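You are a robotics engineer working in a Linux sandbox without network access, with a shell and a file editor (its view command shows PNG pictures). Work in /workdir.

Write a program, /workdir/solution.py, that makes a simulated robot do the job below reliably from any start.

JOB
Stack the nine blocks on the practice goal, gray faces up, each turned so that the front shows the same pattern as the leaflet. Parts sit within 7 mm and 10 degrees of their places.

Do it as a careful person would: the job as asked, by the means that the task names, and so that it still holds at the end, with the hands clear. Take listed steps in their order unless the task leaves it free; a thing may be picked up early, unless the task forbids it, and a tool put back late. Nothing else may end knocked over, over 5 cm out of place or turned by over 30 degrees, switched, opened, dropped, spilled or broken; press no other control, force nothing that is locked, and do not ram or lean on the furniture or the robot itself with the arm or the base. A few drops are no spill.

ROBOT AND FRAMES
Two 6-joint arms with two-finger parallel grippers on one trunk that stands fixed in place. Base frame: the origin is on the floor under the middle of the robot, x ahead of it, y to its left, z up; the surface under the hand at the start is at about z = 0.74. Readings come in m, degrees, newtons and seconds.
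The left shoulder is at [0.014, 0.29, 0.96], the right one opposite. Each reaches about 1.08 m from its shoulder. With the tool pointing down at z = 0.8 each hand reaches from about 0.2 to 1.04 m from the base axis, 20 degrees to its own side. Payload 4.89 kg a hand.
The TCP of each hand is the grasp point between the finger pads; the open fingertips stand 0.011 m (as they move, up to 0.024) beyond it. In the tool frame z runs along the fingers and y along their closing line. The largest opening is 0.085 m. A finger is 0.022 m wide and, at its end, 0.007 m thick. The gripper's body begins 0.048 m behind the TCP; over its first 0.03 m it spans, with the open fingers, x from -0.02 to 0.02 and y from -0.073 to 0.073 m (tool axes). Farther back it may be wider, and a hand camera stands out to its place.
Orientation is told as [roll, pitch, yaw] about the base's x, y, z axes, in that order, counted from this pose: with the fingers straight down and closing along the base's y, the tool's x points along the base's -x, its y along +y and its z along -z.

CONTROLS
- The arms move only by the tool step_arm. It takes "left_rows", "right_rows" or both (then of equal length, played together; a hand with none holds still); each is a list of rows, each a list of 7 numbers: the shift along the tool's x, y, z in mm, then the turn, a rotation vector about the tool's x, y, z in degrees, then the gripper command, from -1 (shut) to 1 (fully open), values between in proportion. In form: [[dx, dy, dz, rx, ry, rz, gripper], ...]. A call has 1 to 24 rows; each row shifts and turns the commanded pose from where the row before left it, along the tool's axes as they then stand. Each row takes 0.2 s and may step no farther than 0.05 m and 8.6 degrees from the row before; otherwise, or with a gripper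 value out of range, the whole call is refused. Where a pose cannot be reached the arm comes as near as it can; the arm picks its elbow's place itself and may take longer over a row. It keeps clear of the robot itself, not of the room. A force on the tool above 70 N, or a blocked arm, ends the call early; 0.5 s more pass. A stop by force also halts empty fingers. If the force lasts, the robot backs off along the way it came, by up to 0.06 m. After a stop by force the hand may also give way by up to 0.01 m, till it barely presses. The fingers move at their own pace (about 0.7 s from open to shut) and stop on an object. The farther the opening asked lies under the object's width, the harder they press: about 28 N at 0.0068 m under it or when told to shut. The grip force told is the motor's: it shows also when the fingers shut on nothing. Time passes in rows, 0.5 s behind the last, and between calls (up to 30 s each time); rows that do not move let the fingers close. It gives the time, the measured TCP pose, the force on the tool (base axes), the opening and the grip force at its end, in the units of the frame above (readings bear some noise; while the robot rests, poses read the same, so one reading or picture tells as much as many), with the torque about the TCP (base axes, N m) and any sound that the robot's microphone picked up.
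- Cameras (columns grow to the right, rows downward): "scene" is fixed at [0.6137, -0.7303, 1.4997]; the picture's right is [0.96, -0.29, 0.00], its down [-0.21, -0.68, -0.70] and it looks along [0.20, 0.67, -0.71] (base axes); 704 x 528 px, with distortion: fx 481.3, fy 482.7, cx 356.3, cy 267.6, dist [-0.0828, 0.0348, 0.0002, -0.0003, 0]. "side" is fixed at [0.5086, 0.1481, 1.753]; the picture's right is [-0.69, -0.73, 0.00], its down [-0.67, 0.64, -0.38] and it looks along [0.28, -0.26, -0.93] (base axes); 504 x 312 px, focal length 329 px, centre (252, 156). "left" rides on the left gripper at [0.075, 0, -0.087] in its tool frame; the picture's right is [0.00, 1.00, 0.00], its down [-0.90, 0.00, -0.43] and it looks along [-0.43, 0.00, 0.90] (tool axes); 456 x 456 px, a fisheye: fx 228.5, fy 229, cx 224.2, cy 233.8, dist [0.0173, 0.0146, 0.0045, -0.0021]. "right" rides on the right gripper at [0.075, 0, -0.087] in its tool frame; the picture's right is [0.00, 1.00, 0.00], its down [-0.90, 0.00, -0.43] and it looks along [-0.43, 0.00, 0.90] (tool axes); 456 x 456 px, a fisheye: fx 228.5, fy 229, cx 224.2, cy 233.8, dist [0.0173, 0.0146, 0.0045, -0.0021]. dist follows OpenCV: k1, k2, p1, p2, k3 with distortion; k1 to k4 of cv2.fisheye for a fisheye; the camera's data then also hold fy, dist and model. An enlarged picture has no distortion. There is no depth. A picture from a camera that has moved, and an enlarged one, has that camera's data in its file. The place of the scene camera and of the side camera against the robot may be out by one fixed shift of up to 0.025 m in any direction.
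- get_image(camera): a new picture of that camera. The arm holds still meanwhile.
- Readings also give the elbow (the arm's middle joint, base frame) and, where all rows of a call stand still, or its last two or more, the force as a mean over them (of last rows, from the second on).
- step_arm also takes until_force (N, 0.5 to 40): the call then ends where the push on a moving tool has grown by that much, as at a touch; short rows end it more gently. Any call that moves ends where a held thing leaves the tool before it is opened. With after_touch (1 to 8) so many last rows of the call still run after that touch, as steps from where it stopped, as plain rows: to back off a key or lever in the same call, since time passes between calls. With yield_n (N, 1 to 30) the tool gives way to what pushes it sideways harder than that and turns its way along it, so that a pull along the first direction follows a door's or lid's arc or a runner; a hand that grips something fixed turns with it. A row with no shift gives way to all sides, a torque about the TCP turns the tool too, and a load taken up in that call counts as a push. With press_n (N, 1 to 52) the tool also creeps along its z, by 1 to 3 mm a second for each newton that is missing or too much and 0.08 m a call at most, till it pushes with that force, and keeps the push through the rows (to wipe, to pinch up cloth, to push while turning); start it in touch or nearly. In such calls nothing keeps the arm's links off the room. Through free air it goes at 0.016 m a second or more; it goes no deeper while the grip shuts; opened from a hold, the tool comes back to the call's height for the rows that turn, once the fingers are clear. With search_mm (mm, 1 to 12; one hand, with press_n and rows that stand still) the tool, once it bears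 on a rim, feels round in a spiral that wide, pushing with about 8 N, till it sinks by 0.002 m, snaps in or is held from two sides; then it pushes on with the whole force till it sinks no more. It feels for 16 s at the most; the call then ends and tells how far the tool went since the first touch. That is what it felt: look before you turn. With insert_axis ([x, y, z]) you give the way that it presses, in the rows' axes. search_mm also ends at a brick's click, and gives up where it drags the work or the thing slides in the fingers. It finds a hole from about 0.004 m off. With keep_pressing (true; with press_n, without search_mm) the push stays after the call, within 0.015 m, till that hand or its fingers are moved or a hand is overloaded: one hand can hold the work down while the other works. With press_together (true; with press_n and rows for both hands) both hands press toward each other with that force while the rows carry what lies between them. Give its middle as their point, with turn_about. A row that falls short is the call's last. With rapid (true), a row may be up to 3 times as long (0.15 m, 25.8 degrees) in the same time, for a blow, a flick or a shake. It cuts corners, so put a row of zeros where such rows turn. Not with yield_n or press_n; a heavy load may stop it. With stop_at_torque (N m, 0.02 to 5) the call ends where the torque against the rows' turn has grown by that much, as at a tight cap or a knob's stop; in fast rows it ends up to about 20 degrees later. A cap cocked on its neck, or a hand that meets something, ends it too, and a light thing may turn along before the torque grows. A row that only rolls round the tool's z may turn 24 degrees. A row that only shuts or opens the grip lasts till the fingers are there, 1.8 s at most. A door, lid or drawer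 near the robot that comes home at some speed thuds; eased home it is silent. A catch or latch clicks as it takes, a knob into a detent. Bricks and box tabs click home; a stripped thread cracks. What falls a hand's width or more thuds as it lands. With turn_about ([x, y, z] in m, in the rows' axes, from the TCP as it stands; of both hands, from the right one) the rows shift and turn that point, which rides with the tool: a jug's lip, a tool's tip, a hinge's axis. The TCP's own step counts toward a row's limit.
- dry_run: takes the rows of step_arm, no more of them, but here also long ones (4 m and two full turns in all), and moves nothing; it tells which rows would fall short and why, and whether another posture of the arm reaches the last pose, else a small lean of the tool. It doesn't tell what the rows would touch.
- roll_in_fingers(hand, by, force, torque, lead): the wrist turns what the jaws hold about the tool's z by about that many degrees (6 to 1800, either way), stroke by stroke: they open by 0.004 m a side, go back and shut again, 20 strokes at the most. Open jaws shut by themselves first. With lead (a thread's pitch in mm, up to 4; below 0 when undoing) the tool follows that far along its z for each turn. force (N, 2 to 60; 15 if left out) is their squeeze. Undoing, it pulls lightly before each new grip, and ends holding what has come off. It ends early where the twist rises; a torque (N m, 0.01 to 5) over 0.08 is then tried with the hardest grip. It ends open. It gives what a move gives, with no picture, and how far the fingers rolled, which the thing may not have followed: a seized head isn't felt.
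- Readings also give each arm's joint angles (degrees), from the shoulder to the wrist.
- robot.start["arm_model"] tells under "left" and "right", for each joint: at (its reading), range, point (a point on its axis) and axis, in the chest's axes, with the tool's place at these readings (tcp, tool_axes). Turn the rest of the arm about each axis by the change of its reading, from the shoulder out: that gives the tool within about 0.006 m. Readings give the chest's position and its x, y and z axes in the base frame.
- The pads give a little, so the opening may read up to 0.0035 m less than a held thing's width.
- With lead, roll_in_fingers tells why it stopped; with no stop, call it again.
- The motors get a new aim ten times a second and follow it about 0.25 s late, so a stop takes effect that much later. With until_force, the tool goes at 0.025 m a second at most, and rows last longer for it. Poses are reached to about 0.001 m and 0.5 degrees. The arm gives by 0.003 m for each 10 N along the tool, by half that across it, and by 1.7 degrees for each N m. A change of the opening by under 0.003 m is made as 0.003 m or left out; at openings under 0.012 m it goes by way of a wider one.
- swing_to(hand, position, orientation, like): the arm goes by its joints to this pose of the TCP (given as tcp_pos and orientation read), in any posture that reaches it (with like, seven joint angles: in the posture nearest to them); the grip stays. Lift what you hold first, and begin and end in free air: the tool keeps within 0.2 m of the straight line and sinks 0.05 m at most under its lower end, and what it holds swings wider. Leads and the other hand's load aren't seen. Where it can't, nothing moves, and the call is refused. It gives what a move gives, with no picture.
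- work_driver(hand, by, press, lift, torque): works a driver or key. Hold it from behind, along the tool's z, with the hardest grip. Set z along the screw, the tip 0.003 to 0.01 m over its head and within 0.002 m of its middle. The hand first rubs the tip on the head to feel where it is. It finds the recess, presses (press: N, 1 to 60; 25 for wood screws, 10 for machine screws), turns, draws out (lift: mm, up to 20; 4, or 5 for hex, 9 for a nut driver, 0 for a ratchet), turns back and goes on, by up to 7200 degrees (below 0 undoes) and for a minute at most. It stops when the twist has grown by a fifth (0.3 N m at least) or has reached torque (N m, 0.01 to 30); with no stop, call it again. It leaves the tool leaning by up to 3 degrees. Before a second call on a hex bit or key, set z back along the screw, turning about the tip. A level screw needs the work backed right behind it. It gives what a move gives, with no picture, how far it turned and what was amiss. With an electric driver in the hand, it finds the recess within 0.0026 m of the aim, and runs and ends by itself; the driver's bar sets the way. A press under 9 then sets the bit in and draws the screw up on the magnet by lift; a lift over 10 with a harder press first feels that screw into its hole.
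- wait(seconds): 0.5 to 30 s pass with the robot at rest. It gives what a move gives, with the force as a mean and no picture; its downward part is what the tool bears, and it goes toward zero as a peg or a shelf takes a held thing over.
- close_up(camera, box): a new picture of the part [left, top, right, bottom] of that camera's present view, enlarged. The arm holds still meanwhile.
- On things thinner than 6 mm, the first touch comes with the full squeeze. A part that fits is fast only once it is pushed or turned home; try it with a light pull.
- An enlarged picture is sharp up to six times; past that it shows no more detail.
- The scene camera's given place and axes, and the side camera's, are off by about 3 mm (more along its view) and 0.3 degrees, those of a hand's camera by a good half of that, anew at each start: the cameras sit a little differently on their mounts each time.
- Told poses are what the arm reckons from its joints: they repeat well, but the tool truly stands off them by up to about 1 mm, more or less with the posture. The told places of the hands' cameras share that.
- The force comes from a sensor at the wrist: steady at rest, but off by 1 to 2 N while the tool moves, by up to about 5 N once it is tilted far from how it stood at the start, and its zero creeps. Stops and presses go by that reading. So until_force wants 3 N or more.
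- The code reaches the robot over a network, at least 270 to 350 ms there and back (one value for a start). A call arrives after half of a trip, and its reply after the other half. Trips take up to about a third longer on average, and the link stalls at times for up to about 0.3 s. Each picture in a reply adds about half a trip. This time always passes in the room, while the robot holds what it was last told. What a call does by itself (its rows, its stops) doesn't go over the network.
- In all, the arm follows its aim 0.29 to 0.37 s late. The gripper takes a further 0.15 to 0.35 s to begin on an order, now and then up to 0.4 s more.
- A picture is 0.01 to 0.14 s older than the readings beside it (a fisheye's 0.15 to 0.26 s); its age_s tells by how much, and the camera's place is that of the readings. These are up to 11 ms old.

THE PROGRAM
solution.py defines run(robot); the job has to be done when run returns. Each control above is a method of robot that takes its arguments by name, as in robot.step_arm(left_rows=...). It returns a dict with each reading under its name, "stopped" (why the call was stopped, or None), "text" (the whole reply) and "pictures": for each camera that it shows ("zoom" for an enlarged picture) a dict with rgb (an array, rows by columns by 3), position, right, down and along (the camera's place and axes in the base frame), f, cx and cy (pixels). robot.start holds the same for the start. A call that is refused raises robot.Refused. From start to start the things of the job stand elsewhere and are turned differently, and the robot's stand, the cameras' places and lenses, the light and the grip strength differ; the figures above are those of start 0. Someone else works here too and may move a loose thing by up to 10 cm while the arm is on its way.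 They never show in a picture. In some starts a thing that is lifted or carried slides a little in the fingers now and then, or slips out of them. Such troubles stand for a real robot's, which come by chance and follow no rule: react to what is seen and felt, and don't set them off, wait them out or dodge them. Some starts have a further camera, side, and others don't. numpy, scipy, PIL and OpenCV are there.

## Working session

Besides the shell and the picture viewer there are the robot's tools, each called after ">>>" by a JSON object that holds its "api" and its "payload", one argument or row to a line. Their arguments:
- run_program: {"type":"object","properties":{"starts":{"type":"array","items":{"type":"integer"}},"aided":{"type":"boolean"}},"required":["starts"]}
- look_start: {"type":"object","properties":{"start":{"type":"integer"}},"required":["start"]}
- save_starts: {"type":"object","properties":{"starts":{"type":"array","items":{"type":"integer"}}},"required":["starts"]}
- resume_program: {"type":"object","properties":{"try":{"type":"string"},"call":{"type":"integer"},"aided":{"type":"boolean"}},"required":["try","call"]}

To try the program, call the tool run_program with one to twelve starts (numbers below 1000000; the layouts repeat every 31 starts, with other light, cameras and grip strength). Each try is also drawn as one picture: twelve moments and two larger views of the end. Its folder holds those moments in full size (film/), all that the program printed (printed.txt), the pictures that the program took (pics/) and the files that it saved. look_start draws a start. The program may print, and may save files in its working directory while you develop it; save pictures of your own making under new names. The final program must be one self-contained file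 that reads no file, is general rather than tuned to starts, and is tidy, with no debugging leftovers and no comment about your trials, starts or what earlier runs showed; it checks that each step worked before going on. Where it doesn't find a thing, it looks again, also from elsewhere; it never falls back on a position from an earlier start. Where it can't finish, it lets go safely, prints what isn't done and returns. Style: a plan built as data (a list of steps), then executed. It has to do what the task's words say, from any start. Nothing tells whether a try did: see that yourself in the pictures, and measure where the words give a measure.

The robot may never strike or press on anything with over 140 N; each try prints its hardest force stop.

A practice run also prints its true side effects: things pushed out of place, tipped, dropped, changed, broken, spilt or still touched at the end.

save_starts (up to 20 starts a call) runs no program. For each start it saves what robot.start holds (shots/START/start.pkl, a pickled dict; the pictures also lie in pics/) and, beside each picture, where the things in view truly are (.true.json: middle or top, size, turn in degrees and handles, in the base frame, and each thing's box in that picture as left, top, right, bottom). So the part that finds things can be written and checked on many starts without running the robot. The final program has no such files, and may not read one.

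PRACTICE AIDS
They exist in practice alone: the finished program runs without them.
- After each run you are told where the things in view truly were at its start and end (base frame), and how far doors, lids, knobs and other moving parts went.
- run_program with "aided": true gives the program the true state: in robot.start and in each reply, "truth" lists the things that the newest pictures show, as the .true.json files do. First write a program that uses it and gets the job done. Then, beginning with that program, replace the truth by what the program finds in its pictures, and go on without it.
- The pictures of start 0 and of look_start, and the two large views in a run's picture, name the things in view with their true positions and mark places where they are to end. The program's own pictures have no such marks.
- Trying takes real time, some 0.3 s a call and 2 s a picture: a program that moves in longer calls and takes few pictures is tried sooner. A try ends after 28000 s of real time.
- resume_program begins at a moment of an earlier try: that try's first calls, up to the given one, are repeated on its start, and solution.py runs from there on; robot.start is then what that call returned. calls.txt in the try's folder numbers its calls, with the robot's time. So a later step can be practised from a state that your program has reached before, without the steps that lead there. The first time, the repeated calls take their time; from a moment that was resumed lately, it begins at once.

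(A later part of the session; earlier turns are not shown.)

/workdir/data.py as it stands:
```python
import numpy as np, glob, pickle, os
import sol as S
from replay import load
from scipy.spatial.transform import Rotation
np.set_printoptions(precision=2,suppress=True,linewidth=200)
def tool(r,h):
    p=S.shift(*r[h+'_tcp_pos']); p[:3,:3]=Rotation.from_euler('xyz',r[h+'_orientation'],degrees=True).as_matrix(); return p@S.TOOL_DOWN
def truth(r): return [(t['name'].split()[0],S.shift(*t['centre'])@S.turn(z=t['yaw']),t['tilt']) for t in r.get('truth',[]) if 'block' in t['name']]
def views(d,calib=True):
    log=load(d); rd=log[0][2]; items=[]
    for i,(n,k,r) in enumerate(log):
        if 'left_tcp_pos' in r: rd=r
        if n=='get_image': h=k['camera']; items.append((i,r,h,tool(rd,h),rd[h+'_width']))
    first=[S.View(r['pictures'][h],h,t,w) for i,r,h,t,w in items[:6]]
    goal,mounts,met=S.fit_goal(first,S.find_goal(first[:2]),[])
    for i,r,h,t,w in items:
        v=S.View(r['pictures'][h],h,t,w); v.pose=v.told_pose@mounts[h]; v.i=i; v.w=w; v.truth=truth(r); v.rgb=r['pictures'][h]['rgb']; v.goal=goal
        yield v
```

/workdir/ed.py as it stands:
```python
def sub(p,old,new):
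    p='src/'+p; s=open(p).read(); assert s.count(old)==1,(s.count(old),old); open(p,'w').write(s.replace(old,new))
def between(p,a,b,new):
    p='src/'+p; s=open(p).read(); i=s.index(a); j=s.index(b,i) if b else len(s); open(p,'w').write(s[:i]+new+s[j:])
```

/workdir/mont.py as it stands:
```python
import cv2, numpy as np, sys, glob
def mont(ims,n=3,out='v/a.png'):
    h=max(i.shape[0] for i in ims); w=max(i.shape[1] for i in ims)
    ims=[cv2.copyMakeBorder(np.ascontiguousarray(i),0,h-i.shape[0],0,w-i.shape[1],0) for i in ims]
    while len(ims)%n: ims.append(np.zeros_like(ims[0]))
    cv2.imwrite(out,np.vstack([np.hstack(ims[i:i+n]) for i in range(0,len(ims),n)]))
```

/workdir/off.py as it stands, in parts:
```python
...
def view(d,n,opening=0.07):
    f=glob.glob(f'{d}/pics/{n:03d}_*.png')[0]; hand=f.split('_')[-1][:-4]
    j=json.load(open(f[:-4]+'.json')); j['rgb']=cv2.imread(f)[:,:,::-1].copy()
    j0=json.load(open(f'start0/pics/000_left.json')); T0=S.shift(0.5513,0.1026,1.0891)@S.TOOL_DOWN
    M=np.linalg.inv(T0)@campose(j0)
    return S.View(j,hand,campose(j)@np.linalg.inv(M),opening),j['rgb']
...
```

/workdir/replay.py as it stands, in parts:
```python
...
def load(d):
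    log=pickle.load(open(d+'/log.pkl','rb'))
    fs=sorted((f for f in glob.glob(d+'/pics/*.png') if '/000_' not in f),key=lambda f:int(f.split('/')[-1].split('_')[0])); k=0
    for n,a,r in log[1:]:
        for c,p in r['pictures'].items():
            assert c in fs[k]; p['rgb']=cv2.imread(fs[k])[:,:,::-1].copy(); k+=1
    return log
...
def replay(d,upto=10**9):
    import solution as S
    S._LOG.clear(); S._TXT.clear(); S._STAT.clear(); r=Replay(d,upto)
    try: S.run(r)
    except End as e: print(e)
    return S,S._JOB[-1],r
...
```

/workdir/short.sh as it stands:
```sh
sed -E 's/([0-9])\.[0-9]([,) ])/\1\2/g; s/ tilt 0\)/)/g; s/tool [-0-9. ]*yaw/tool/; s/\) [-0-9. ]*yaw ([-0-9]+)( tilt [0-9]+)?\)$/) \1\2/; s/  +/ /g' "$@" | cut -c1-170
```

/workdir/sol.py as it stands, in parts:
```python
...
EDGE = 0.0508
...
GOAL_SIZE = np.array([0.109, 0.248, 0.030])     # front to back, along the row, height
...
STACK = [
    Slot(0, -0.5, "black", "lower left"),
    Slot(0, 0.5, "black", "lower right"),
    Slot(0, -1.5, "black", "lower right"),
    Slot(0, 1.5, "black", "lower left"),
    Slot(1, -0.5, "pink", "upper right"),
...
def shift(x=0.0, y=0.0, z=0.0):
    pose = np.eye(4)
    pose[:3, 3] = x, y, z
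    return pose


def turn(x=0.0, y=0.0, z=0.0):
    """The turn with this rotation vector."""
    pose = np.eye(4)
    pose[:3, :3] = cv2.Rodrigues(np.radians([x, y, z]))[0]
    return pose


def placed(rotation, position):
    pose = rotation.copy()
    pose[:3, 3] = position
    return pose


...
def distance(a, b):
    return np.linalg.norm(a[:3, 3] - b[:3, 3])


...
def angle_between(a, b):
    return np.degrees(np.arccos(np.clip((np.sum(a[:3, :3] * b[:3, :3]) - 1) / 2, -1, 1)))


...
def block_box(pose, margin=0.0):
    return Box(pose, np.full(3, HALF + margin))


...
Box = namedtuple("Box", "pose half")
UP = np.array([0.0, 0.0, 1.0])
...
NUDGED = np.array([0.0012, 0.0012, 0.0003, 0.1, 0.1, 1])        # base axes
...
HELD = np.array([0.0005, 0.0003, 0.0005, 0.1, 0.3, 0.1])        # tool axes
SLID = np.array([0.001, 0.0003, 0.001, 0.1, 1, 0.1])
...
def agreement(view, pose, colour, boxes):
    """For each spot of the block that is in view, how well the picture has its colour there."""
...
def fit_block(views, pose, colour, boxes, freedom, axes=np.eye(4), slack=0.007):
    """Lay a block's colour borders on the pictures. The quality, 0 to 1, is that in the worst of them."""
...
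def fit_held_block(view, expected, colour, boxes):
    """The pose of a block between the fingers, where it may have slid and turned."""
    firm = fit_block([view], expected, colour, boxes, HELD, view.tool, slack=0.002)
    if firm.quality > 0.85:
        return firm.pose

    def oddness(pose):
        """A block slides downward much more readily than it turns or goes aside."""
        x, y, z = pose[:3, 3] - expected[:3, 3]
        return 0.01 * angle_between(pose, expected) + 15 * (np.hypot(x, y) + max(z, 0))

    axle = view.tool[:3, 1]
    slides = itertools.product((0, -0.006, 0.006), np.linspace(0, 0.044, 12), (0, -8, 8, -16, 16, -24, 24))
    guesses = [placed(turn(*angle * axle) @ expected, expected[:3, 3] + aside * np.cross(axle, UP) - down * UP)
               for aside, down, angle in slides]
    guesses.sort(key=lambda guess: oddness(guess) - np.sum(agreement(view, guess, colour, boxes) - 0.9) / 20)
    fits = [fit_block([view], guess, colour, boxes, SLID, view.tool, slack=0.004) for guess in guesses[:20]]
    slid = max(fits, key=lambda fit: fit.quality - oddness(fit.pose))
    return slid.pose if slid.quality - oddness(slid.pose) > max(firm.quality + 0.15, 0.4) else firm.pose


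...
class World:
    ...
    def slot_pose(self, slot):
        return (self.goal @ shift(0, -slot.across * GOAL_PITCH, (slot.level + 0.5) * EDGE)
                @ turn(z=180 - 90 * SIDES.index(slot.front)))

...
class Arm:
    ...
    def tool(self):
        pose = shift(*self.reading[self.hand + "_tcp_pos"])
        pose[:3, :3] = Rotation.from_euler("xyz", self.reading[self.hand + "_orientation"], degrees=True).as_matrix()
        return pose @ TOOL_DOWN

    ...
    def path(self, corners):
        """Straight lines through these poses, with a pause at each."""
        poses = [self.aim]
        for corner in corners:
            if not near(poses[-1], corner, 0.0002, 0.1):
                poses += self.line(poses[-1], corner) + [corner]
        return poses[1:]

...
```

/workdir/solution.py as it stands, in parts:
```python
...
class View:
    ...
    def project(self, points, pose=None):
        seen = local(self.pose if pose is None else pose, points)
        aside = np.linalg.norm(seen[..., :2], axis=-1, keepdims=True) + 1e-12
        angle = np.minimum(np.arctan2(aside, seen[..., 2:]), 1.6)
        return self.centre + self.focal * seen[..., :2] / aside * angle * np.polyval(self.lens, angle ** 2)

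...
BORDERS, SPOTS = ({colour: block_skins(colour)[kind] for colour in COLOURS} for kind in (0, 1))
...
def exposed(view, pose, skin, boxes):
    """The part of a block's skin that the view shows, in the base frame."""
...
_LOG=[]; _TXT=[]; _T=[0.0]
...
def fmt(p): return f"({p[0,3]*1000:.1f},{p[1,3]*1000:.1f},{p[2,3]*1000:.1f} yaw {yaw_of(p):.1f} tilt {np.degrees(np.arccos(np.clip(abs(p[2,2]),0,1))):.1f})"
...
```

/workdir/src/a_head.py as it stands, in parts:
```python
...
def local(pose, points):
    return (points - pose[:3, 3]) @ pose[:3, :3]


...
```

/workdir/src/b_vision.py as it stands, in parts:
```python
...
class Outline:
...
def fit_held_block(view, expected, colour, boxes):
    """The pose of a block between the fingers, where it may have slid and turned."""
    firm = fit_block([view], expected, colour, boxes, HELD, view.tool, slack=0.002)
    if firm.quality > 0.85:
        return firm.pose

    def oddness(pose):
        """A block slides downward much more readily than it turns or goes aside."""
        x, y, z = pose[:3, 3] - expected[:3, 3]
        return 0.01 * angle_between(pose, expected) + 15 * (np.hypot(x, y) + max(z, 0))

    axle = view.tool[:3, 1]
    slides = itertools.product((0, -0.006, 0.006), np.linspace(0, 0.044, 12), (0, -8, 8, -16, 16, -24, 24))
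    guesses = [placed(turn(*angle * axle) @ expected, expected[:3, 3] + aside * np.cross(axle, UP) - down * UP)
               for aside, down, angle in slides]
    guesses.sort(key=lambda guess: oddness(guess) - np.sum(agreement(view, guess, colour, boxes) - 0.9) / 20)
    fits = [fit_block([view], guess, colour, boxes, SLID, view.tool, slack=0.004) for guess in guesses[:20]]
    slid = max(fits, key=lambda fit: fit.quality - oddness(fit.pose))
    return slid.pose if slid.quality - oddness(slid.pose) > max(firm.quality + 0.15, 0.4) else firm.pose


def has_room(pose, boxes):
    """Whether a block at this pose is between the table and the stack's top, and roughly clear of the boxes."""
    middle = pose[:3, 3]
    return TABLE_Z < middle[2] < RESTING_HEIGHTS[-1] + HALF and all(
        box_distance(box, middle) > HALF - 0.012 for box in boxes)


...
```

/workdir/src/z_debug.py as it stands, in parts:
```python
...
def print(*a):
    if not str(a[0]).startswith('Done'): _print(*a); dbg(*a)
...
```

```bash
cd /workdir && for s in 24 0; do sh short.sh runs/013_start$s/dbg.txt | grep -v -e 'result \[[-0. ]*\] 0' | tail -n +10; echo; done; cat > t26.py <<'E'
import pickle,sys
d,a,b=sys.argv[1],int(sys.argv[2]),int(sys.argv[3]); seen=set()
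for i,(n,k,r) in enumerate(pickle.load(open(f'runs/{d}/log.pkl','rb'))):
    T=[(t['name'][0],*t['centre'],t['yaw'],t['tilt']) for t in r.get('truth',[]) if 'block' in t['name']]; new=[t for t in T if t not in seen]; seen|=set(T)
    if a<=i<=b:
        if n=='step_arm':
            h='left' if 'left_rows' in k else 'right'; print(i,h[0],len(k[h+'_rows']),k.get('until_force',''),r[h+'_tcp_pos'],r[h+'_width'],r[h+'_wrist_force'],(r['stopped'] or '')[:18])
        elif new: print(i,n,new)
E
```

```text
[29 105s] MOVE black (805,-335,765 yaw -139) right tool 40) -> (865,-23,795 yaw 179) -0
[45 146s] MOVE black (691,-237,765 yaw -18) right tool 71) -> (865,-76,795 yaw -0) 89
[60 177s] MOVE black (912,366,765 yaw -124) left tool -34) -> (865,29,795 yaw -0) 89
[69 204s] grasp [-0 -1. 4.5] change [-0 -2 -0.4] 0 q 0.93 0.93
[76 217s] MOVE black (920,-292,765 yaw -16) right tool 74) -> (865,-129,795 yaw 179) -90
[93 258s] MOVE pink (867,170,765 yaw -101) left tool -11 tilt 15) -> (865,-23,846 yaw -90) -0 tilt 15
[102 283s] grasp [-0 0 5.1] change [-0 2 -0. ] 0 q 0.94 0.94
[109 295s] MOVE pink (725,150,765 yaw -55) right tool -55) -> (865,-76,846 yaw 89) 89
[126 337s] MOVE pink (803,280,765 yaw -76) left tool -76 tilt 15) -> (865,-23,897 yaw -0) -0 tilt 15
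[143 377s] result [0 0 0. ] 1.0
[143 377s] MOVE pink (999,-368,765 yaw -80) right tool 9 tilt 15) -> (810,-240,765 yaw -90) 0 tilt 15
[159 416s] MOVE pink (810,-240,765 yaw -89) right tool 0 tilt 15) -> (865,-76,897 yaw 179) -90 tilt 15
[170 441s] grasp [-5 0 8.2] change [-4 0 2.2] 5 q 0.68 0.95
[175 450s] result [-0 5 0. ] 0.1
[175 450s] MOVE pink (865,-70,897 yaw -180) right tool 90 tilt 15) -> (865,-76,897 yaw 179) 89 tilt 15
[191 483s] MOVE black (1009,64,765 yaw -19) left tool -19 tilt 45) -> (750,120,765 yaw 45) 45 tilt 45
[208 524s] MOVE black (750,120,765 yaw 45) right tool -44 tilt 15) -> (865,-49,947 yaw 89) -0 tilt 15
[227 572s] goal (865,-49,770 yaw -0) [array([ 0, 0, -2.8]), array([ 1, 1. , -3.7])] (1067,333,863 yaw -3 tilt 27)
[227 572s] final black (865,-23,795 yaw 179)
[227 572s] final black (865,-75,795 yaw -0)
[227 572s] final black (864,30,795 yaw 0)
[227 572s] final black (865,-128,795 yaw 179)
[227 572s] final pink (865,-23,846 yaw -89)
[227 572s] final pink (865,-75,846 yaw 90)
[227 572s] final pink (865,-23,897 yaw -0)
[227 572s] final pink (865,-75,897 yaw -179)
[227 572s] final black (865,-49,947 yaw 89)

[24 90s] MOVE black (693,-209,765 yaw 35) right tool -54) -> (815,-73,795 yaw 180) 90
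[41 132s] MOVE black (754,-425,765 yaw -49) right tool 40) -> (815,-126,795 yaw -0) 90
[56 164s] MOVE black (862,94,765 yaw 169) left tool 79) -> (815,-20,795 yaw -0) -90
[73 207s] MOVE black (883,-355,765 yaw -12) right tool -102 tilt 15) -> (815,-179,795 yaw 180) 90 tilt 15
[76 219s] still_there failed
[76 219s] pick failed
[78 226s] + new black (807,-295,765 yaw -9) True
[78 226s] MOVE black (807,-295,765 yaw -9) right tool 80) -> (815,-179,795 yaw 180) -90
[84 243s] stopped in row 4 (right hand): the held thing left the tool [0.8066, -0.2958, 0.8344] 0.034 [-0, -0, 0.2] 
[84 243s] set_down failed
[84 243s] A black block slipped out of the right hand.
[89 253s] + new black (798,-293,765 yaw -16) True
[89 253s] MOVE black (798,-293,765 yaw -16) right tool 73) -> (815,-179,795 yaw 180) -90
[105 291s] MOVE pink (703,125,765 yaw 27) right tool 117) -> (815,-73,846 yaw -90) -0
[121 329s] MOVE pink (973,-336,765 yaw -12) right tool -12 tilt 15) -> (815,-126,846 yaw 90) 90 tilt 15
[129 350s] grasp [ 6 -0 45.5] change [ 8 -1 40.2] 3 q 0.01 0.98
[136 361s] MOVE pink (869,174,765 yaw 152) left tool 62 tilt 15) -> (815,-73,897 yaw -0) -90 tilt 15
[153 403s] result [-0 1 0. ] 0.1
[153 403s] MOVE pink (707,215,765 yaw -131) right tool 138 tilt 15) -> (815,-126,897 yaw 180) 90 tilt 15
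[155 415s] travel failed right (680,194,967 yaw -41 tilt 14) (706,216,834 yaw -41 tilt 15)
[156 415s] pick failed
[156 415s] result [-107 341 -131.6] 48.4
[156 415s] MOVE pink (707,215,765 yaw -131) right tool -41 tilt 15) -> (815,-126,897 yaw 180) -90 tilt 15
[172 456s] MOVE black (890,296,765 yaw -102) left tool 77 tilt 30) -> (815,-100,947 yaw 90) -90 tilt 30
[189 498s] result [ 0. -1 0. ] 1.0
[193 512s] goal (815,-100,770 yaw -0) [array([ 0, 1, -1.7]), array([ 0, -0, -0.9])] (1072,91,863 yaw 6 tilt 27)
[193 512s] final black (815,-72,795 yaw -179)
[193 512s] final black (815,-126,795 yaw 0)
[193 512s] final black (815,-19,795 yaw 0)
[193 512s] final black (815,-180,795 yaw 179)
[193 512s] final pink (815,-72,846 yaw -89)
[193 512s] final pink (815,-126,846 yaw 90)
[193 512s] final pink (815,-73,897 yaw -0)
[193 512s] final pink (815,-126,897 yaw 179)
[193 512s] final black (815,-101,947 yaw 88)
```

```bash
cd /workdir && python3 t26.py 013_start24 166 227 | cut -c1-200; python3 - <<'E'
import pickle
L=pickle.load(open('/workdir/runs/013_start0/log.pkl','rb'))
print(L[155][2]['text'][:900]); print(L[154][2]['right_joint angles'])
E
```

```text
166 r 24  [0.8658, -0.0891, 0.9745] 0.0508 [0.8, -0.6, -0.4] 
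167 r 3  [0.8662, -0.0895, 0.9672] 0.0508 [0.9, -0.3, -0.1] 
169 r 5 5.0 [0.8656, -0.0798, 0.9153] 0.0508 [0.9, -0.4, -0.2] 
171 r 4 5.0 [0.8657, -0.0741, 0.9187] 0.0508 [1.3, -0.5, -0.4] 
172 r 13 4.0 [0.8656, -0.0741, 0.9048] 0.0508 [1.5, -0.1, 1.8] stopped in row 11 
173 r 1  [0.8656, -0.0741, 0.9048] 0.0707 [1.2, -0.5, 0.9] 
174 r 4  [0.8657, -0.0741, 0.9685] 0.0707 [1.3, -0.1, -0.1] 
176 r 24  [0.8644, -0.0714, 0.9696] 0.0707 [1.0, -0.3, 0.3] 
177 r 2  [0.8648, -0.0723, 0.9662] 0.0707 [0.9, -0.2, 0.4] 
179 r 12 5.0 [0.8654, -0.0731, 0.9024] 0.0707 [0.8, -0.3, 0.8] 
181 r 1  [0.8654, -0.0731, 0.9028] 0.0508 [0.8, -0.1, 0.5] 
182 r 4  [0.8656, -0.0729, 0.9664] 0.0508 [1.3, -0.3, -0.9] 
183 r 7  [0.8658, -0.089, 0.9672] 0.0508 [0.9, -0.2, -0.4] 
184 get_image [('p', 0.866, -0.087, 0.962, 179.0, 0)]
185 r 5 5.0 [0.8649, -0.0807, 0.9147] 0.0508 [0.8, -0.5, -0.1] 
187 r 2 5.0 [0.865, -0.0769, 0.9144] 0.0508 [1.0, -0.4, -0.3] 
188 r 12 4.0 [0.8657, -0.0767, 0.903] 0.0508 [0.9, -0.8, 1.5] stopped in row 9 (
189 r 1  [0.8657, -0.0767, 0.903] 0.0707 [1.1, -0.5, 0.6] 
190 r 4  [0.8647, -0.0775, 0.9663] 0.0707 [1.0, -0.4, 0.1] 
192 r 17  [0.5491, -0.4692, 1.0003] 0.0707 [0.5, 0.5, 0.0] 
193 l 21  [0.9903, 0.0725, 0.8501] 0.0707 [1.5, -1.3, 0.5] 
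195 l 12 5.0 [0.9884, 0.0723, 0.7863] 0.0707 [1.5, -1.2, 0.1] 
197 l 1  [0.9883, 0.0723, 0.7867] 0.0508 [1.3, -1.0, 0.3] 
198 l 4  [0.9886, 0.0721, 0.8503] 0.0508 [1.6, -1.0, -1.4] 
199 l 24  [0.7346, 0.1048, 0.8502] 0.0508 [-0.1, -3.3, 1.5] 
200 l 1  [0.7346, 0.1049, 0.8502] 0.0508 [0.1, -3.4, 1.6] 
202 l 5 5.0 [0.7351, 0.1051, 0.7978] 0.0508 [-0.3, -3.3, 2.1] 
204 l 2 5.0 [0.7351, 0.1052, 0.7978] 0.0508 [-0.2, -3.5, 2.1] 
205 l 12 4.0 [0.7354, 0.1051, 0.787] 0.0508 [0.4, -3.8, 3.4] stopped in row 9 (
206 l 1  [0.7354, 0.1052, 0.787] 0.0707 [0.3, -3.4, 2.6] 
207 l 4  [0.7356, 0.1052, 0.8505] 0.0707 [-0.2, -3.4, 1.6] 
209 l 17  [0.5495, 0.4706, 0.9983] 0.0707 [0.3, -0.7, -0.2] 
210 r 23  [0.7483, 0.1217, 0.8342] 0.0707 [-0.3, 0.2, 0.2] 
212 r 12 5.0 [0.7488, 0.1216, 0.7707] 0.0707 [-0.5, 0.6, -0.1] 
214 r 1  [0.7488, 0.1216, 0.7712] 0.0508 [-0.3, 0.4, 0.2] 
215 r 4  [0.7495, 0.1216, 0.8347] 0.0508 [-0.4, 0.4, -1.3] 
216 r 24  [0.8631, -0.0509, 1.0172] 0.0508 [-0.3, 0.1, -0.8] 
218 r 5 5.0 [0.8632, -0.0506, 0.9658] 0.0508 [-0.4, -0.4, -0.6] 
220 r 2 5.0 [0.8632, -0.0506, 0.9658] 0.0508 [-0.3, -0.1, -0.5] 
221 r 13 4.0 [0.8631, -0.0499, 0.9536] 0.0508 [-0.2, 0.0, 1.0] stopped in row 9 (
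222 r 1  [0.8631, -0.05, 0.9536] 0.0707 [-0.1, 0.2, 0.6] 
223 r 4  [0.8633, -0.0499, 1.0174] 0.0707 [-0.2, -0.2, 0.0] 
225 r 9  [0.726, -0.0502, 0.9292] 0.0853 [-1.2, -0.5, 1.0] 
227 r 16  [0.5497, -0.4694, 1.0001] 0.0705 [0.3, 0.3, 0.1] 
time_s: 415.1
left_tcp_pos: [0.5509, 0.4694, 1.0025]
left_orientation: [0.3, 0.1, 0.1]
left_wrist_force: [0.0, -0.3, -1.2]
left_torque: [0.03, 0.01, -0.02]
left_width: 0.0699
left_finger_force: 0.1
left_joint angles: [-21.4, 1.2, 0.0, 109.8, 111.0, 90.3, -21.3]
left_elbow: [0.071, 0.417, 1.385]
right_tcp_pos: [0.68, 0.1944, 0.9677]
right_orientation: [0.3, 14.8, 138.7]
right_wrist_force: [0.0, -1.0, 1.1]
right_torque: [0.16, 0.05, 0.02]
right_width: 0.0699
right_finger_force: 0.1
right_joint angles: [40.0, 60.7, 0.0, 24.9, 87.6, 104.7, -99.0]
right_elbow: [0.3399, -0.1761, 1.168]
right joints allow a turn about the tool's z of: [270.0, -70.0]
chest position: [0.0001, 0.0, 0.96]
chest axes: [[1.0, 0.0, 0.0], [0.0, 1.0, 0.0], [0.0, 0.0, 1.0]]
[-21.6, 1.2, 0.0, 110.0, 111.1, 90.0, -22.0]
```

```bash
cd /workdir && cat > t27.py <<'E'
import sys,numpy as np,cv2
from replay import replay
from mont import mont
import solution as S
np.set_printoptions(precision=1,suppress=True)
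ims=[]; o=S.fit_held_block; idx=eval(sys.argv[2]); CASES=[]
def f(view,exp,colour,boxes):
    r=o(view,exp,colour,boxes); i=len(S._LOG)-1
    if i in idx:
        CASES.append((view,exp,colour,boxes))
        print(i,'exp',S.fmt(exp),'got',S.fmt(r),[(t['centre'],t['tilt']) for t in S._LOG[-1][2].get('truth',[]) if t['centre'][2]>0.89])
        rgb=list(S._LOG[-1][2]['pictures'].values())[0]['rgb']; im=cv2.resize(rgb[...,::-1],None,fx=3,fy=3,interpolation=cv2.INTER_CUBIC); im=np.uint8(np.clip(im*1.6,0,255))
        for p,c in ((exp,(0,0,255)),(r,(0,255,0))):
            for q in view.project(S.exposed(view,p,S.BORDERS[colour],boxes).points): cv2.circle(im,tuple(np.rint(q*3+1).astype(int)),1,c,-1)
        ims.append(im[540:1140,370:970][::-1,::-1].copy())
    return r
S.fit_held_block=f
replay('runs/'+sys.argv[1],max(idx)); mont(ims,len(ims))
E
python3 t27.py 013_start24 "(168,170)"
```

```text
168 exp (866.2,-88.6,961.4 yaw -179.9 tilt 0.3) got (866.2,-88.9,961.1 yaw -179.9 tilt 0.3) [([0.866, -0.089, 0.961], 0), ([0.865, -0.023, 0.897], 0)]
170 exp (865.6,-79.3,909.2 yaw -180.0 tilt 0.3) got (866.0,-82.8,906.0 yaw -180.0 tilt 5.5) [([0.865, -0.079, 0.909], 0), ([0.865, -0.023, 0.897], 0)]
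goal (865.4,-49.8,770.0 yaw -0.1 tilt 0.0) {'moves': 9, 'slides': 3} cpu 54
replay ends at 171
```

View /workdir/v/a.png

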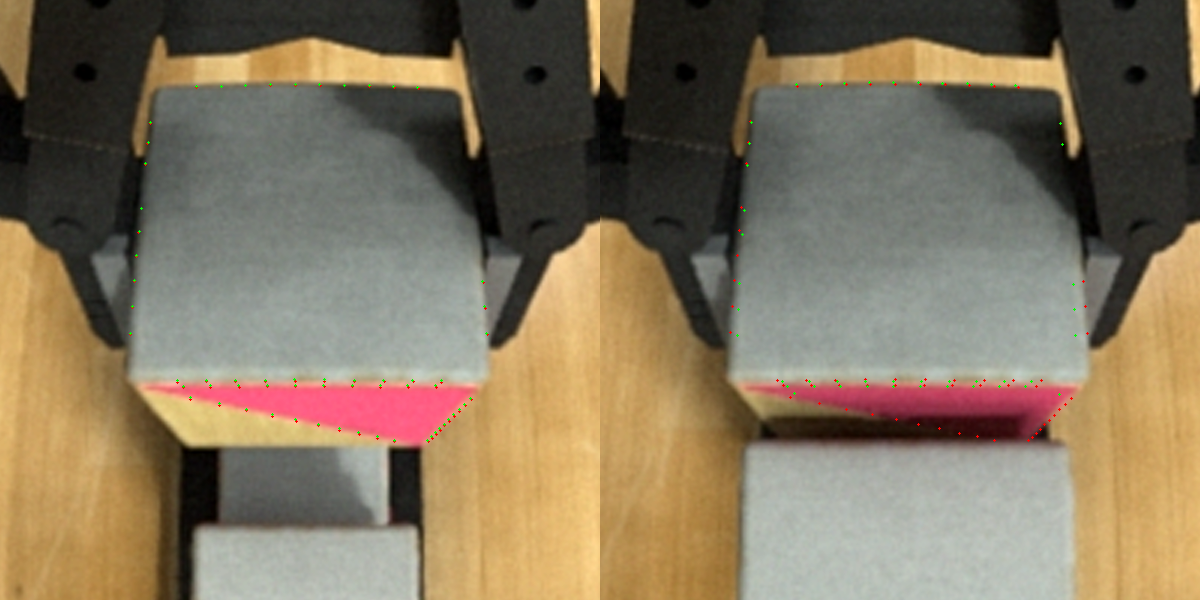

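```bash
cd /workdir && cat t15.py
```

```text
from data import *
import time
rng=np.random.default_rng(0); out=[]; t0=time.time()
for ri,d in enumerate(sorted(glob.glob('runs/009_*'))):
    for v in views(d):
        for bi,(c,p,tilt) in enumerate(v.truth):
            if not(abs(v.w-S.EDGE)<0.005 and S.distance(p,v.tool)<0.05) or tilt>2: continue
            boxes=[S.Box(q,np.full(3,S.HALF)) for k,(_,q,_) in enumerate(v.truth) if k!=bi]+[S.Box(v.goal@S.shift(z=-0.015),S.GOAL_SIZE/2)]
            row=[int(d.split('start')[1]),v.i]; ax=v.tool[:3,1]; sd=np.cross(ax,S.UP)
            for x,z,a in ((rng.normal(0,.0005),rng.normal(0,.0005),0),(rng.normal(0,.001),rng.choice([.003,.006,.02]),rng.choice([0,0,0,0,1,-2,6,-6,15,-15]))):
                g=S.placed(S.turn(*a*ax)@p,p[:3,3]+x*sd+z*S.UP)
                f=S.fit_held_block(v,g,c,boxes); row+=[z*1000,a,1000*(f-p)[:3,3]@sd,1000*(f-p)[2,3],S.angle_between(f,p)]
            out.append(row)
O=np.array(out); print(len(O),time.time()-t0)
for k in (4,9): print(np.percentile(abs(O[:,k:k+3]),[50,90,98,100],axis=0).T)
print(O[(abs(O[:,[4,5,9,10]]).max(1)>3)|(O[:,[6,11]].max(1)>4)])
```

```bash
cd /workdir && cat > t28.py <<'E'
# collect all candidate fits once, so that selection rules can be compared
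from data import *
from sol import *
import sys
rng=np.random.default_rng(int(sys.argv[1])); out=[]
for d in sorted(glob.glob('runs/01[23]_*'))[int(sys.argv[1])::2]:
    for v in views(d):
        for bi,(c,p,tilt) in enumerate(v.truth):
            if not(abs(v.w-EDGE)<0.005 and distance(p,v.tool)<0.05) or tilt>2: continue
            boxes=[block_box(q) for k,(_,q,_) in enumerate(v.truth) if k!=bi]+[Box(v.goal@shift(z=-0.015),GOAL_SIZE/2)]
            ax=v.tool[:3,1]; sd=np.cross(ax,UP)
            for x,z,a in ((rng.normal(0,.0005),rng.normal(0,.0005),0),(rng.normal(0,.001),rng.choice([.003,.006,.02]),rng.choice([0,0,0,0,1,-2,6,-6,15,-15]))):
                e=placed(turn(*a*ax)@p,p[:3,3]+x*sd+z*UP)
                def odd(pose):
                    x,y,z=pose[:3,3]-e[:3,3]; return 0.01*angle_between(pose,e)+15*(np.hypot(x,y)+max(z,0))
                fits=[fit_block([v],e,c,boxes,HELD,v.tool,slack=0.002)]
                if fits[0].quality<=0.85:
                    G=[placed(turn(*an*ax)@e,e[:3,3]+s*sd-dn*UP) for s,dn,an in itertools.product((0,-0.006,0.006),np.linspace(0,0.044,12),(0,-8,8,-16,16,-24,24))]
                    G.sort(key=lambda g:odd(g)-np.sum(agreement(v,g,c,boxes)-0.9)/20)
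                    fits+=[fit_block([v],g,c,boxes,SLID,v.tool,slack=0.004) for g in G[:20]]
                out.append(((d[5:],v.i,round(z*1000),int(a)),np.array([[f.quality,odd(f.pose),len(exposed(v,f.pose,BORDERS[c],boxes).points),1000*(f.pose-p)[:3,3]@sd,1000*(f.pose-p)[2,3],angle_between(f.pose,p)] for f in fits])))
pickle.dump(out,open(f'v/held{sys.argv[1]}.pkl','wb'))
E
cat > t29.py <<'E'
import pickle,numpy as np
np.set_printoptions(precision=1,suppress=True,linewidth=200)
O=pickle.load(open('v/held0.pkl','rb'))+pickle.load(open('v/held1.pkl','rb'))
def pick(F,e,m,k):
    if len(F)==1: return F[0]
    merit=F[:,0]*(F[:,2]/F[:,2].max())**e-k*F[:,1]*(np.arange(len(F))>0); merit[0]=max(merit[0]+m,0.4)
    return F[np.argmax(merit)]
for e,m,k in ((0,.15,1),(0.3,.15,1),(0.5,.15,1),(1,.15,1),(0.5,.15,2),(0,.15,2),(0.3,.15,2),(0.5,.2,1)):
    R=np.array([pick(F,e,m,k) for _,F in O]); bad=(abs(R[:,3])>2.5)|(abs(R[:,4])>7)
    print(e,m,k,len(R),'bad firm',bad[::2].sum(),'bad slid',bad[1::2].sum(),'straight',sum(b and abs(o[0][3])<3 for b,o in zip(bad[1::2],O[1::2])),abs(R[::2,3]).max().round(1),abs(R[1::2,3]).max().round(1))
    if (e,m,k)==(0.5,.15,1):
        for o,r,b in zip(O,R,bad):
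            if b: print('  ',o[0],r)
E
(OMP_NUM_THREADS=1 python3 t28.py 0 & OMP_NUM_THREADS=1 python3 t28.py 1; wait); python3 t29.py
```

```text
0 0.15 1 682 bad firm 3 bad slid 25 straight 15 5.4 5.4
0.3 0.15 1 682 bad firm 1 bad slid 13 straight 6 2.6 6.7
0.5 0.15 1 682 bad firm 2 bad slid 10 straight 5 5.1 6.7
   ('012_start15', 192, 6, -15) [ 0.9  0.2 58.  -6.7  3.2  5.4]
   ('012_start19', 169, 3, 0) [ 0.9  0.  59.  -2.5  1.7  0.4]
   ('012_start21', 173, 20, 15) [  0.5   0.   48.    0.  -12.2  14.8]
   ('013_start29', 162, 20, 0) [ 0.  0.  9.  1. 20.  0.]
   ('013_start55', 163, 6, 0) [ 1.   0.1 29.   2.6  1.5  7.5]
   ('012_start17', 80, 20, 0) [ 1.   0.1 54.  -3.5  3.1  1. ]
   ('012_start22', 61, 20, -6) [ 0.8  0.  53.   3.6 -3.4  3.7]
   ('012_start26', 146, 0, 0) [ 0.9  0.1 62.  -2.6  3.4  2.4]
   ('012_start26', 146, 3, 1) [ 0.9  0.1 61.  -2.9  3.8  2.6]
   ('013_start28', 146, 0, 0) [ 0.8  0.1 51.   5.1 -0.7  1.4]
   ('013_start28', 146, 20, -15) [ 0.8  0.  23.   0.8  8.1 15. ]
   ('013_start86', 179, 20, -15) [ 1.   0.1 40.  -4.8  2.7  5.8]
1 0.15 1 682 bad firm 2 bad slid 11 straight 6 5.1 7.0
0.5 0.15 2 682 bad firm 0 bad slid 11 straight 4 2.2 2.9
0 0.15 2 682 bad firm 0 bad slid 25 straight 9 2.2 5.4
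0.3 0.15 2 682 bad firm 0 bad slid 14 straight 5 2.2 4.8
0.5 0.2 1 682 bad firm 0 bad slid 10 straight 6 2.2 4.8
```

```bash
cd /workdir && cat > e1.py <<'E'
from ed import *
sub('b_vision.py','return 0.01 * angle_between(pose, expected) + 15 * (np.hypot(x, y) + max(z, 0))','return 0.02 * angle_between(pose, expected) + 30 * (np.hypot(x, y) + max(z, 0))')
sub('b_vision.py','- 0.9) / 20)','- 0.9) / 10)')
between('b_vision.py','    slid = max(fits, key','\n\ndef has_room','''    fits = [firm] + [fit for fit in fits if fit.quality > 0.45]
    evidence = np.sqrt([1 + len(exposed(view, fit.pose, BORDERS[colour], boxes).points) for fit in fits])
    handicaps = [-0.15] + [oddness(fit.pose) for fit in fits[1:]]
    return fits[np.argmax([fit.quality for fit in fits] * evidence / evidence.max() - handicaps)].pose
''')
E
python3 e1.py; sh build.sh; sed -i "s#runs/009_\*'))#runs/01[23]_*'))[int(sys.argv[1])::2]#; s/^import time/import time,sys/" t15.py; (OMP_NUM_THREADS=1 python3 t15.py 0 & OMP_NUM_THREADS=1 python3 t15.py 1; wait)
```

```text
165 134.70158863067627
[[0.35 0.77 1.13 1.64]
 [0.31 0.71 0.96 1.18]
 [0.13 0.28 0.42 2.35]]
[[ 0.55  1.27  1.77  2.53]
 [ 0.7   2.39  6.69 12.22]
 [ 0.44  2.05 11.93 15.11]]
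[[ 15.    64.    -0.16   0.    -0.66  -0.29   0.01   6.     1.     0.77  -4.37   1.9 ]
 [ 15.   177.    -1.1    0.     0.03  -0.39   0.19  20.   -15.     0.41   9.5   13.7 ]
 [ 15.   192.    -0.31   0.    -0.45  -0.94   0.03   6.   -15.     1.8    6.74  14.83]
 [ 19.    51.    -0.37   0.     0.45  -0.01   0.11   6.   -15.     0.48   6.59   6.49]
 [ 19.    67.     0.49   0.     0.33   0.65   0.08   6.    -2.    -1.09   5.04   2.31]
 [ 19.   153.     0.58   0.     1.64   0.49   0.15   3.    15.    -1.24   2.04   7.38]
 [ 21.   173.     0.69   0.    -0.26   0.71   0.08  20.    15.     0.02 -12.22  14.85]
 [ 21.   187.     0.29   0.    -0.46   0.18   0.02  20.   -15.    -0.81  11.57  15.11]
 [ 25.    34.     0.15   0.     0.31   0.2    0.07   6.    -2.    -1.64   5.27   2.21]
 [  0.    34.    -0.19   0.    -0.55   0.04   0.23   6.    -6.    -0.96   6.06   5.93]
 [  0.    51.    -0.3    0.    -0.57   0.14   0.21   3.    15.     0.04  -5.67   5.43]
 [  0.   167.    -0.07   0.     0.32   0.3    0.33   3.     6.    -1.18   2.94   5.97]
 [ 55.    95.    -0.68   0.     0.47  -0.07   0.09   3.    -6.     0.35   3.91   5.69]
 [ 55.   163.     0.08   0.    -0.34  -0.78   0.31   6.     0.     1.57  -1.02   4.36]]
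176 146.2608950138092
[[0.34 0.97 1.3  1.76]
 [0.32 0.9  1.13 1.53]
 [0.16 0.37 0.46 0.51]]
[[ 0.61  1.69  2.51  3.3 ]
 [ 0.99  3.42 11.59 24.96]
 [ 0.56  4.25 15.11 15.37]]
[[ 17.    80.     0.05   0.     1.17   0.44   0.25  20.   -15.    -0.17  12.13  15.07]
 [ 17.   177.    -0.13   0.    -0.29   0.03   0.04  20.   -15.     1.36   9.16  14.17]
 [ 17.   179.    -1.1    0.     0.23  -0.38   0.24  20.   -15.    -0.61  11.46  15.16]
 [ 20.    51.     0.32   0.    -0.34   0.26   0.08   3.    -6.     1.25   3.66   5.74]
 [ 20.    66.    -0.37   0.    -0.28  -0.65   0.05   6.   -15.     0.29   5.9   15.01]
 [ 20.   149.     0.66   0.    -0.01   0.29   0.09  20.   -15.    -0.06  11.38  15.37]
 [ 20.   163.     0.58   0.     0.72   0.15   0.05   3.    15.    -1.71  -8.77  15.3 ]
 [ 22.    75.     0.46   0.     0.42   0.56   0.02   3.    15.     1.23  -3.73   0.68]
 [ 22.   156.    -0.31   0.     0.18   0.47   0.24  20.   -15.    -1.34  12.21  14.8 ]
 [ 24.    82.    -0.48   0.    -0.05   0.16   0.2   20.    15.    -2.68 -11.71  15.29]
 [ 24.   164.    -0.37   0.     0.7   -0.36   0.02   3.    15.    -1.45 -24.96  14.96]
 [ 26.    50.     0.38   0.    -0.5    0.27   0.06   6.    15.    -0.76  -5.78   6.68]
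 [ 26.    81.     0.23   0.     1.76   0.81   0.02  20.    -6.     0.31   5.59   3.03]
 [ 26.    99.     0.09   0.    -0.68   0.51   0.06   3.     6.    -1.01   2.82   5.99]
 [ 26.   146.    -0.17   0.     0.03   0.08   0.19  20.     6.    -2.7    3.24   1.74]
 [ 24.    71.     0.04   0.     0.03   0.16   0.12   6.   -15.     1.38   5.8   15.03]
 [ 24.   201.    -0.05   0.     0.19  -0.04   0.03   3.     6.     0.08  -1.68   5.24]
 [ 24.   203.     0.59   0.    -0.83  -0.11   0.1    3.    15.     0.64  -3.27   7.17]
 [ 28.    80.    -0.34   0.     0.06   0.01   0.08  20.   -15.    -0.13   3.68   6.67]
 [ 30.    39.    -0.61   0.    -0.01  -0.17   0.26   6.    15.     0.24  -6.54   5.78]
 [ 30.    70.    -0.19   0.     0.42   0.14   0.22   6.     6.     0.8   -3.58   3.64]
 [ 30.   167.     0.38   0.    -0.07   0.41   0.08   3.     6.     0.04  -2.36   4.24]
 [ 30.   169.    -0.22   0.    -0.19   0.6    0.23  20.    -6.    -2.87   5.86   4.26]
 [ 86.   132.     0.56   0.    -1.15  -0.27   0.17  20.     0.    -3.3    2.38   1.62]]
```

```bash
cd /workdir && cat > t30.py <<'E'
from data import *
n=0
for d in sorted(glob.glob('runs/01*_*')+glob.glob('runs/009_*')):
    if not os.path.exists(d+'/log.pkl'): continue
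    L=pickle.load(open(d+'/log.pkl','rb'))
    for i,(nm,k,r) in enumerate(L):
        if 'left_tcp_pos' in r: rd=r
        if nm=='get_image':
            h=k['camera']; t=tool(rd,h)
            if abs(rd[h+'_width']-S.EDGE)<0.005:
                c=[(S.distance(p,t),p,tl) for _,p,tl in truth(r) if np.linalg.norm((p-t)[:2,3])<0.025 and -0.05<(p-t)[2,3]<0.01]
                if c:
                    n+=1; e,p,tl=min(c,key=lambda x:x[0]); q=S.local(t,p[:3,3])*1000
                    if np.hypot(q[0],q[2]-5.5)>3 or 1<tl%90<89: print(d[5:],i,np.rint(q[::2]),'tilt',tl,'lean',round(np.degrees(np.arccos(-t[2,2]))),end=' | ')
print(n)
E
python3 t30.py
```

```text
009_start11 89 [2. 5.] tilt 3 lean 12 | 009_start11 105 [-1.  6.] tilt 2 lean 14 | 009_start11 120 [0. 6.] tilt 5 lean 10 | 009_start11 152 [-0.  5.] tilt 4 lean 34 | 009_start11 224 [0. 5.] tilt 3 lean 12 | 009_start18 24 [-1.  4.] tilt 2 lean 1 | 009_start18 43 [1. 5.] tilt 9 lean 9 | 009_start18 60 [-1.  5.] tilt 2 lean 2 | 009_start18 105 [-1. 40.] tilt 0 lean 0 | 009_start18 107 [-0. 40.] tilt 1 lean 1 | 009_start18 158 [1. 9.] tilt 1 lean 1 | 009_start18 188 [-1.  5.] tilt 3 lean 3 | 009_start18 233 [-0.  5.] tilt 2 lean 13 | 009_start18 247 [-0. 10.] tilt 1 lean 0 | 009_start18 249 [-1. 10.] tilt 1 lean 0 | 009_start18 281 [-3.  5.] tilt 1 lean 32 | 009_start3 113 [-1.  7.] tilt 2 lean 13 | 009_start3 128 [-1.  6.] tilt 3 lean 12 | 009_start4 40 [-1.  5.] tilt 2 lean 2 | 009_start4 74 [0. 5.] tilt 2 lean 2 | 009_start4 123 [-0.  6.] tilt 2 lean 13 | 009_start5 24 [-0.  5.] tilt 2 lean 1 | 009_start5 56 [-1.  5.] tilt 2 lean 2 | 009_start5 120 [-1.  4.] tilt 2 lean 2 | 009_start8 92 [-1.  5.] tilt 3 lean 12 | 009_start8 123 [0. 5.] tilt 4 lean 11 | 009_start8 137 [-4.  5.] tilt 0 lean 30 | 009_start8 139 [-3.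  5.] tilt 1 lean 29 | 009_start8 169 [3. 5.] tilt 8 lean 9 | 009_start8 186 [-1.  6.] tilt 2 lean 13 | 010_start10 147 [-1. 12.] tilt 90 lean 0 | 010_start10 175 [-1. 10.] tilt 179 lean 0 | 010_start10 177 [-1. 10.] tilt 180 lean 0 | 010_start13 26 [-0. 44.] tilt 0 lean 0 | 010_start13 28 [-1. 44.] tilt 0 lean 1 | 010_start7 355 [1. 9.] tilt 0 lean 15 | 010_start9 135 [ 1. 13.] tilt 1 lean 0 | 010_start9 137 [ 2. 13.] tilt 0 lean 1 | 010_start9 222 [-1. 12.] tilt 89 lean 15 | 010_start9 224 [-1. 12.] tilt 90 lean 15 | 011_start13 51 [-1. 15.] tilt 0 lean 0 | 011_start13 53 [-0. 15.] tilt 0 lean 1 | 011_start13 192 [-0. 10.] tilt 0 lean 15 | 011_start13 194 [ 1. 10.] tilt 0 lean 14 | 011_start13 208 [-2.  7.] tilt 176 lean 45 | 011_start13 210 [-2.  6.] tilt 176 lean 45 | 011_start14 306 [1. 6.] tilt 2 lean 45 | 011_start14 308 [1. 6.] tilt 2 lean 45 | 011_start16 32 [ 1. 12.] tilt 1 lean 0 | 011_start16 34 [ 1. 12.] tilt 1 lean 1 | 011_start16 65 [-1. 10.] tilt 0 lean 0 | 012_start15 31 [ 2. 41.] tilt 0 lean 0 | 012_start15 33 [ 2. 41.] tilt 1 lean 0 | 012_start17 64 [ 1. 12.] tilt 1 lean 0 | 012_start17 66 [ 1. 12.] tilt 0 lean 0 | 012_start21 78 [ 0. 12.] tilt 0 lean 0 | 012_start21 80 [ 0. 11.] tilt 0 lean 0 | 012_start21 171 [ 2. 12.] tilt 4 lean 15 | 012_start21 173 [ 3. 12.] tilt 0 lean 11 | 012_start21 189 [3. 7.] tilt 0 lean 15 | 012_start22 59 [-1.  9.] tilt 0 lean 0 | 012_start22 91 [-1. 13.] tilt 1 lean 0 | 012_start22 93 [-1. 14.] tilt 0 lean 0 | 012_start22 123 [ 2. 12.] tilt 3 lean 15 | 012_start22 125 [ 2. 13.] tilt 3 lean 9 | 013_start0 129 [ 6. 46.] tilt 4 lean 15 | 013_start0 131 [ 6. 45.] tilt 1 lean 18 | 013_start24 201 [-0. 30.] tilt 0 lean 45 | 013_start24 203 [-0. 30.] tilt 0 lean 45 | 013_start29 109 [ 2. 14.] tilt 6 lean 15 | 013_start29 111 [ 2.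 14.] tilt 0 lean 9 | 013_start29 126 [ 0. 10.] tilt 0 lean 0 | 013_start29 128 [-1.  9.] tilt 0 lean 0 | 013_start29 145 [1. 8.] tilt 2 lean 15 | 013_start30 151 [ 2. 14.] tilt 2 lean 15 | 013_start30 153 [ 3. 14.] tilt 0 lean 13 | 013_start55 178 [-2. 29.] tilt 0 lean 45 | 013_start55 180 [-1. 30.] tilt 0 lean 45 | 013_start86 179 [-2. 32.] tilt 0 lean 45 | 013_start86 181 [-2. 32.] tilt 0 lean 45 | 758
```

```bash
cd /workdir && sed -i 's/angle_between(f.pose,p)\] for/angle_between(f.pose,p),angle_between(f.pose,e)] for/; s/6,-6,15,-15/6,-6,10,-10/' t28.py && (OMP_NUM_THREADS=1 python3 t28.py 0 & OMP_NUM_THREADS=1 python3 t28.py 1; wait); cat > t29.py <<'E'
import pickle,numpy as np,itertools
O=pickle.load(open('v/held0.pkl','rb'))+pickle.load(open('v/held1.pkl','rb'))
def pick(F,e,m,ka,ks):
    F=F[(F[:,0]>0.45)|(np.arange(len(F))==0)]
    h=ka*F[:,6]+ks*(F[:,1]-0.01*F[:,6])/15; h[0]=-m
    return F[np.argmax(F[:,0]*((1+F[:,2])/(1+F[:,2].max()))**e-h)]
for P in itertools.product((0.5,),(0.1,0.15),(0.005,0.01,0.015,0.02),(15,30,45)):
    R=np.array([pick(F,*P) for _,F in O]); bad=abs(R[:,3])>2.5
    print(P,'firm',bad[::2].sum(),(R[::2,5]>2).sum(),'slid xy',bad[1::2].sum(),'z',(abs(R[:,4])>7).sum(),'ang',(R[:,5]>5).sum(),abs(R[::2,3]).max().round(1),abs(R[1::2,3]).max().round(1))
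E
python3 t29.py
```

```text
(0.5, 0.1, 0.005, 15) firm 3 3 slid xy 9 z 0 ang 11 5.1 5.0
(0.5, 0.1, 0.005, 30) firm 1 2 slid xy 7 z 0 ang 10 5.1 5.0
(0.5, 0.1, 0.005, 45) firm 0 2 slid xy 5 z 0 ang 10 1.9 5.0
(0.5, 0.1, 0.01, 15) firm 3 3 slid xy 9 z 0 ang 11 5.1 5.0
(0.5, 0.1, 0.01, 30) firm 0 2 slid xy 7 z 0 ang 12 2.2 5.0
(0.5, 0.1, 0.01, 45) firm 0 1 slid xy 3 z 0 ang 12 1.9 5.0
(0.5, 0.1, 0.015, 15) firm 3 3 slid xy 9 z 1 ang 14 5.1 5.0
(0.5, 0.1, 0.015, 30) firm 0 2 slid xy 5 z 1 ang 13 2.2 5.0
(0.5, 0.1, 0.015, 45) firm 0 1 slid xy 3 z 1 ang 14 1.9 5.0
(0.5, 0.1, 0.02, 15) firm 2 3 slid xy 9 z 2 ang 15 5.1 5.0
(0.5, 0.1, 0.02, 30) firm 0 1 slid xy 5 z 2 ang 16 2.2 5.0
(0.5, 0.1, 0.02, 45) firm 0 1 slid xy 3 z 2 ang 18 1.9 5.0
(0.5, 0.15, 0.005, 15) firm 2 3 slid xy 9 z 0 ang 13 5.1 5.0
(0.5, 0.15, 0.005, 30) firm 0 1 slid xy 7 z 0 ang 12 2.2 5.0
(0.5, 0.15, 0.005, 45) firm 0 1 slid xy 5 z 0 ang 13 1.9 5.0
(0.5, 0.15, 0.01, 15) firm 2 2 slid xy 9 z 0 ang 13 5.1 5.0
(0.5, 0.15, 0.01, 30) firm 0 1 slid xy 7 z 0 ang 13 2.2 5.0
(0.5, 0.15, 0.01, 45) firm 0 1 slid xy 3 z 0 ang 13 1.9 5.0
(0.5, 0.15, 0.015, 15) firm 1 1 slid xy 9 z 1 ang 15 5.1 5.0
(0.5, 0.15, 0.015, 30) firm 0 1 slid xy 5 z 1 ang 14 2.2 5.0
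(0.5, 0.15, 0.015, 45) firm 0 1 slid xy 4 z 1 ang 17 1.9 5.0
(0.5, 0.15, 0.02, 15) firm 1 1 slid xy 9 z 2 ang 17 5.1 5.0
(0.5, 0.15, 0.02, 30) firm 0 1 slid xy 6 z 2 ang 19 2.2 5.0
(0.5, 0.15, 0.02, 45) firm 0 1 slid xy 4 z 2 ang 22 1.9 5.0
```

```bash
cd /workdir && cat > e1.py <<'E'
from ed import *
sub('b_vision.py','return 0.02 * angle_between(pose, expected) + 30 *','return 0.01 * angle_between(pose, expected) + 45 *')
between('b_vision.py','    axle = view.tool[:3, 1]\n','    fits = [fit_block([view], guess, colour, boxes, SLID','''    guesses = [placed(turn(*angle * view.tool[:3, 1]) @ expected, expected[:3, 3] - down * UP)
               for down in np.linspace(0, 0.044, 12) for angle in range(-24, 25, 6)]
    guesses.sort(key=lambda guess: oddness(guess) - np.sum(agreement(view, guess, colour, boxes) - 0.9) / 20)
''')
E
python3 e1.py; sh build.sh; sed -i 's/6,-6,15,-15/6,-6,10,-10/' t15.py; cat > t31.py <<'E'
from data import *
from sol import *
E=[]
for d in sorted(glob.glob('runs/01[23]_*')):
    v=list(views(d))[-1]
    if d.endswith('012_start24'): continue
    w=World(); w.goal=v.goal; row=[]
    for s in STACK:
        p=w.slot_pose(s); c,t,_=min(v.truth,key=lambda x:distance(x[1],p))
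        bx=[w.plate]+[block_box(w.slot_pose(o)) for o in STACK if o!=s]
        f=fit_block([v],p,s.colour,bx,NUDGED); row.append([*(f.pose-t)[:2,3]*1000,f.quality,angle_between(f.pose,t)] if distance(t,p)<0.01 else [np.nan]*4)
    E.append(row)
E=np.array(E); print(np.nanmean(E,0).T); print(np.nanmax(abs(E),0).T); print(np.nanmin(E[...,2],0))
E
(OMP_NUM_THREADS=1 python3 t15.py 0 | head -7 & OMP_NUM_THREADS=1 python3 t15.py 1 | head -7; wait); python3 t31.py
```

```text
165 108.65877938270569
[[0.35 0.78 1.13 1.64]
 [0.31 0.71 0.96 1.18]
 [0.13 0.28 0.42 2.12]]
[[0.53 1.2  2.04 2.53]
 [0.82 2.22 4.88 6.06]
 [0.67 2.15 4.79 9.98]]
176 113.085369348526
[[0.34 0.95 1.27 1.46]
 [0.32 0.91 1.19 2.07]
 [0.16 0.37 0.46 1.39]]
[[ 0.57  1.4   2.34  3.3 ]
 [ 0.95  2.33  4.66 13.04]
 [ 0.57  2.08  5.49  9.75]]
[[-0.82 -0.91 -0.9  -0.67 -1.32 -1.11 -0.05  0.11 -0.46]
 [-0.64  0.13 -0.29 -0.34 -0.15 -0.43 -0.48  0.01 -0.16]
 [ 0.8   0.82  0.98  0.97  0.97  0.93  1.    1.    1.  ]
 [ 0.12  0.17  0.28  0.41  0.11  0.13  0.23  0.22  0.18]]
[[1.88 2.24 2.09 2.28 3.2  2.01 1.5  1.38 1.53]
 [2.08 1.99 1.72 2.27 1.67 2.05 1.47 1.5  1.51]
 [1.   1.   1.   1.   1.   1.   1.   1.   1.  ]
 [0.39 0.77 0.74 1.24 0.24 0.35 0.98 0.99 1.18]]
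[0.6  0.6  0.94 0.9  0.75 0.75 1.   1.   0.95]
```

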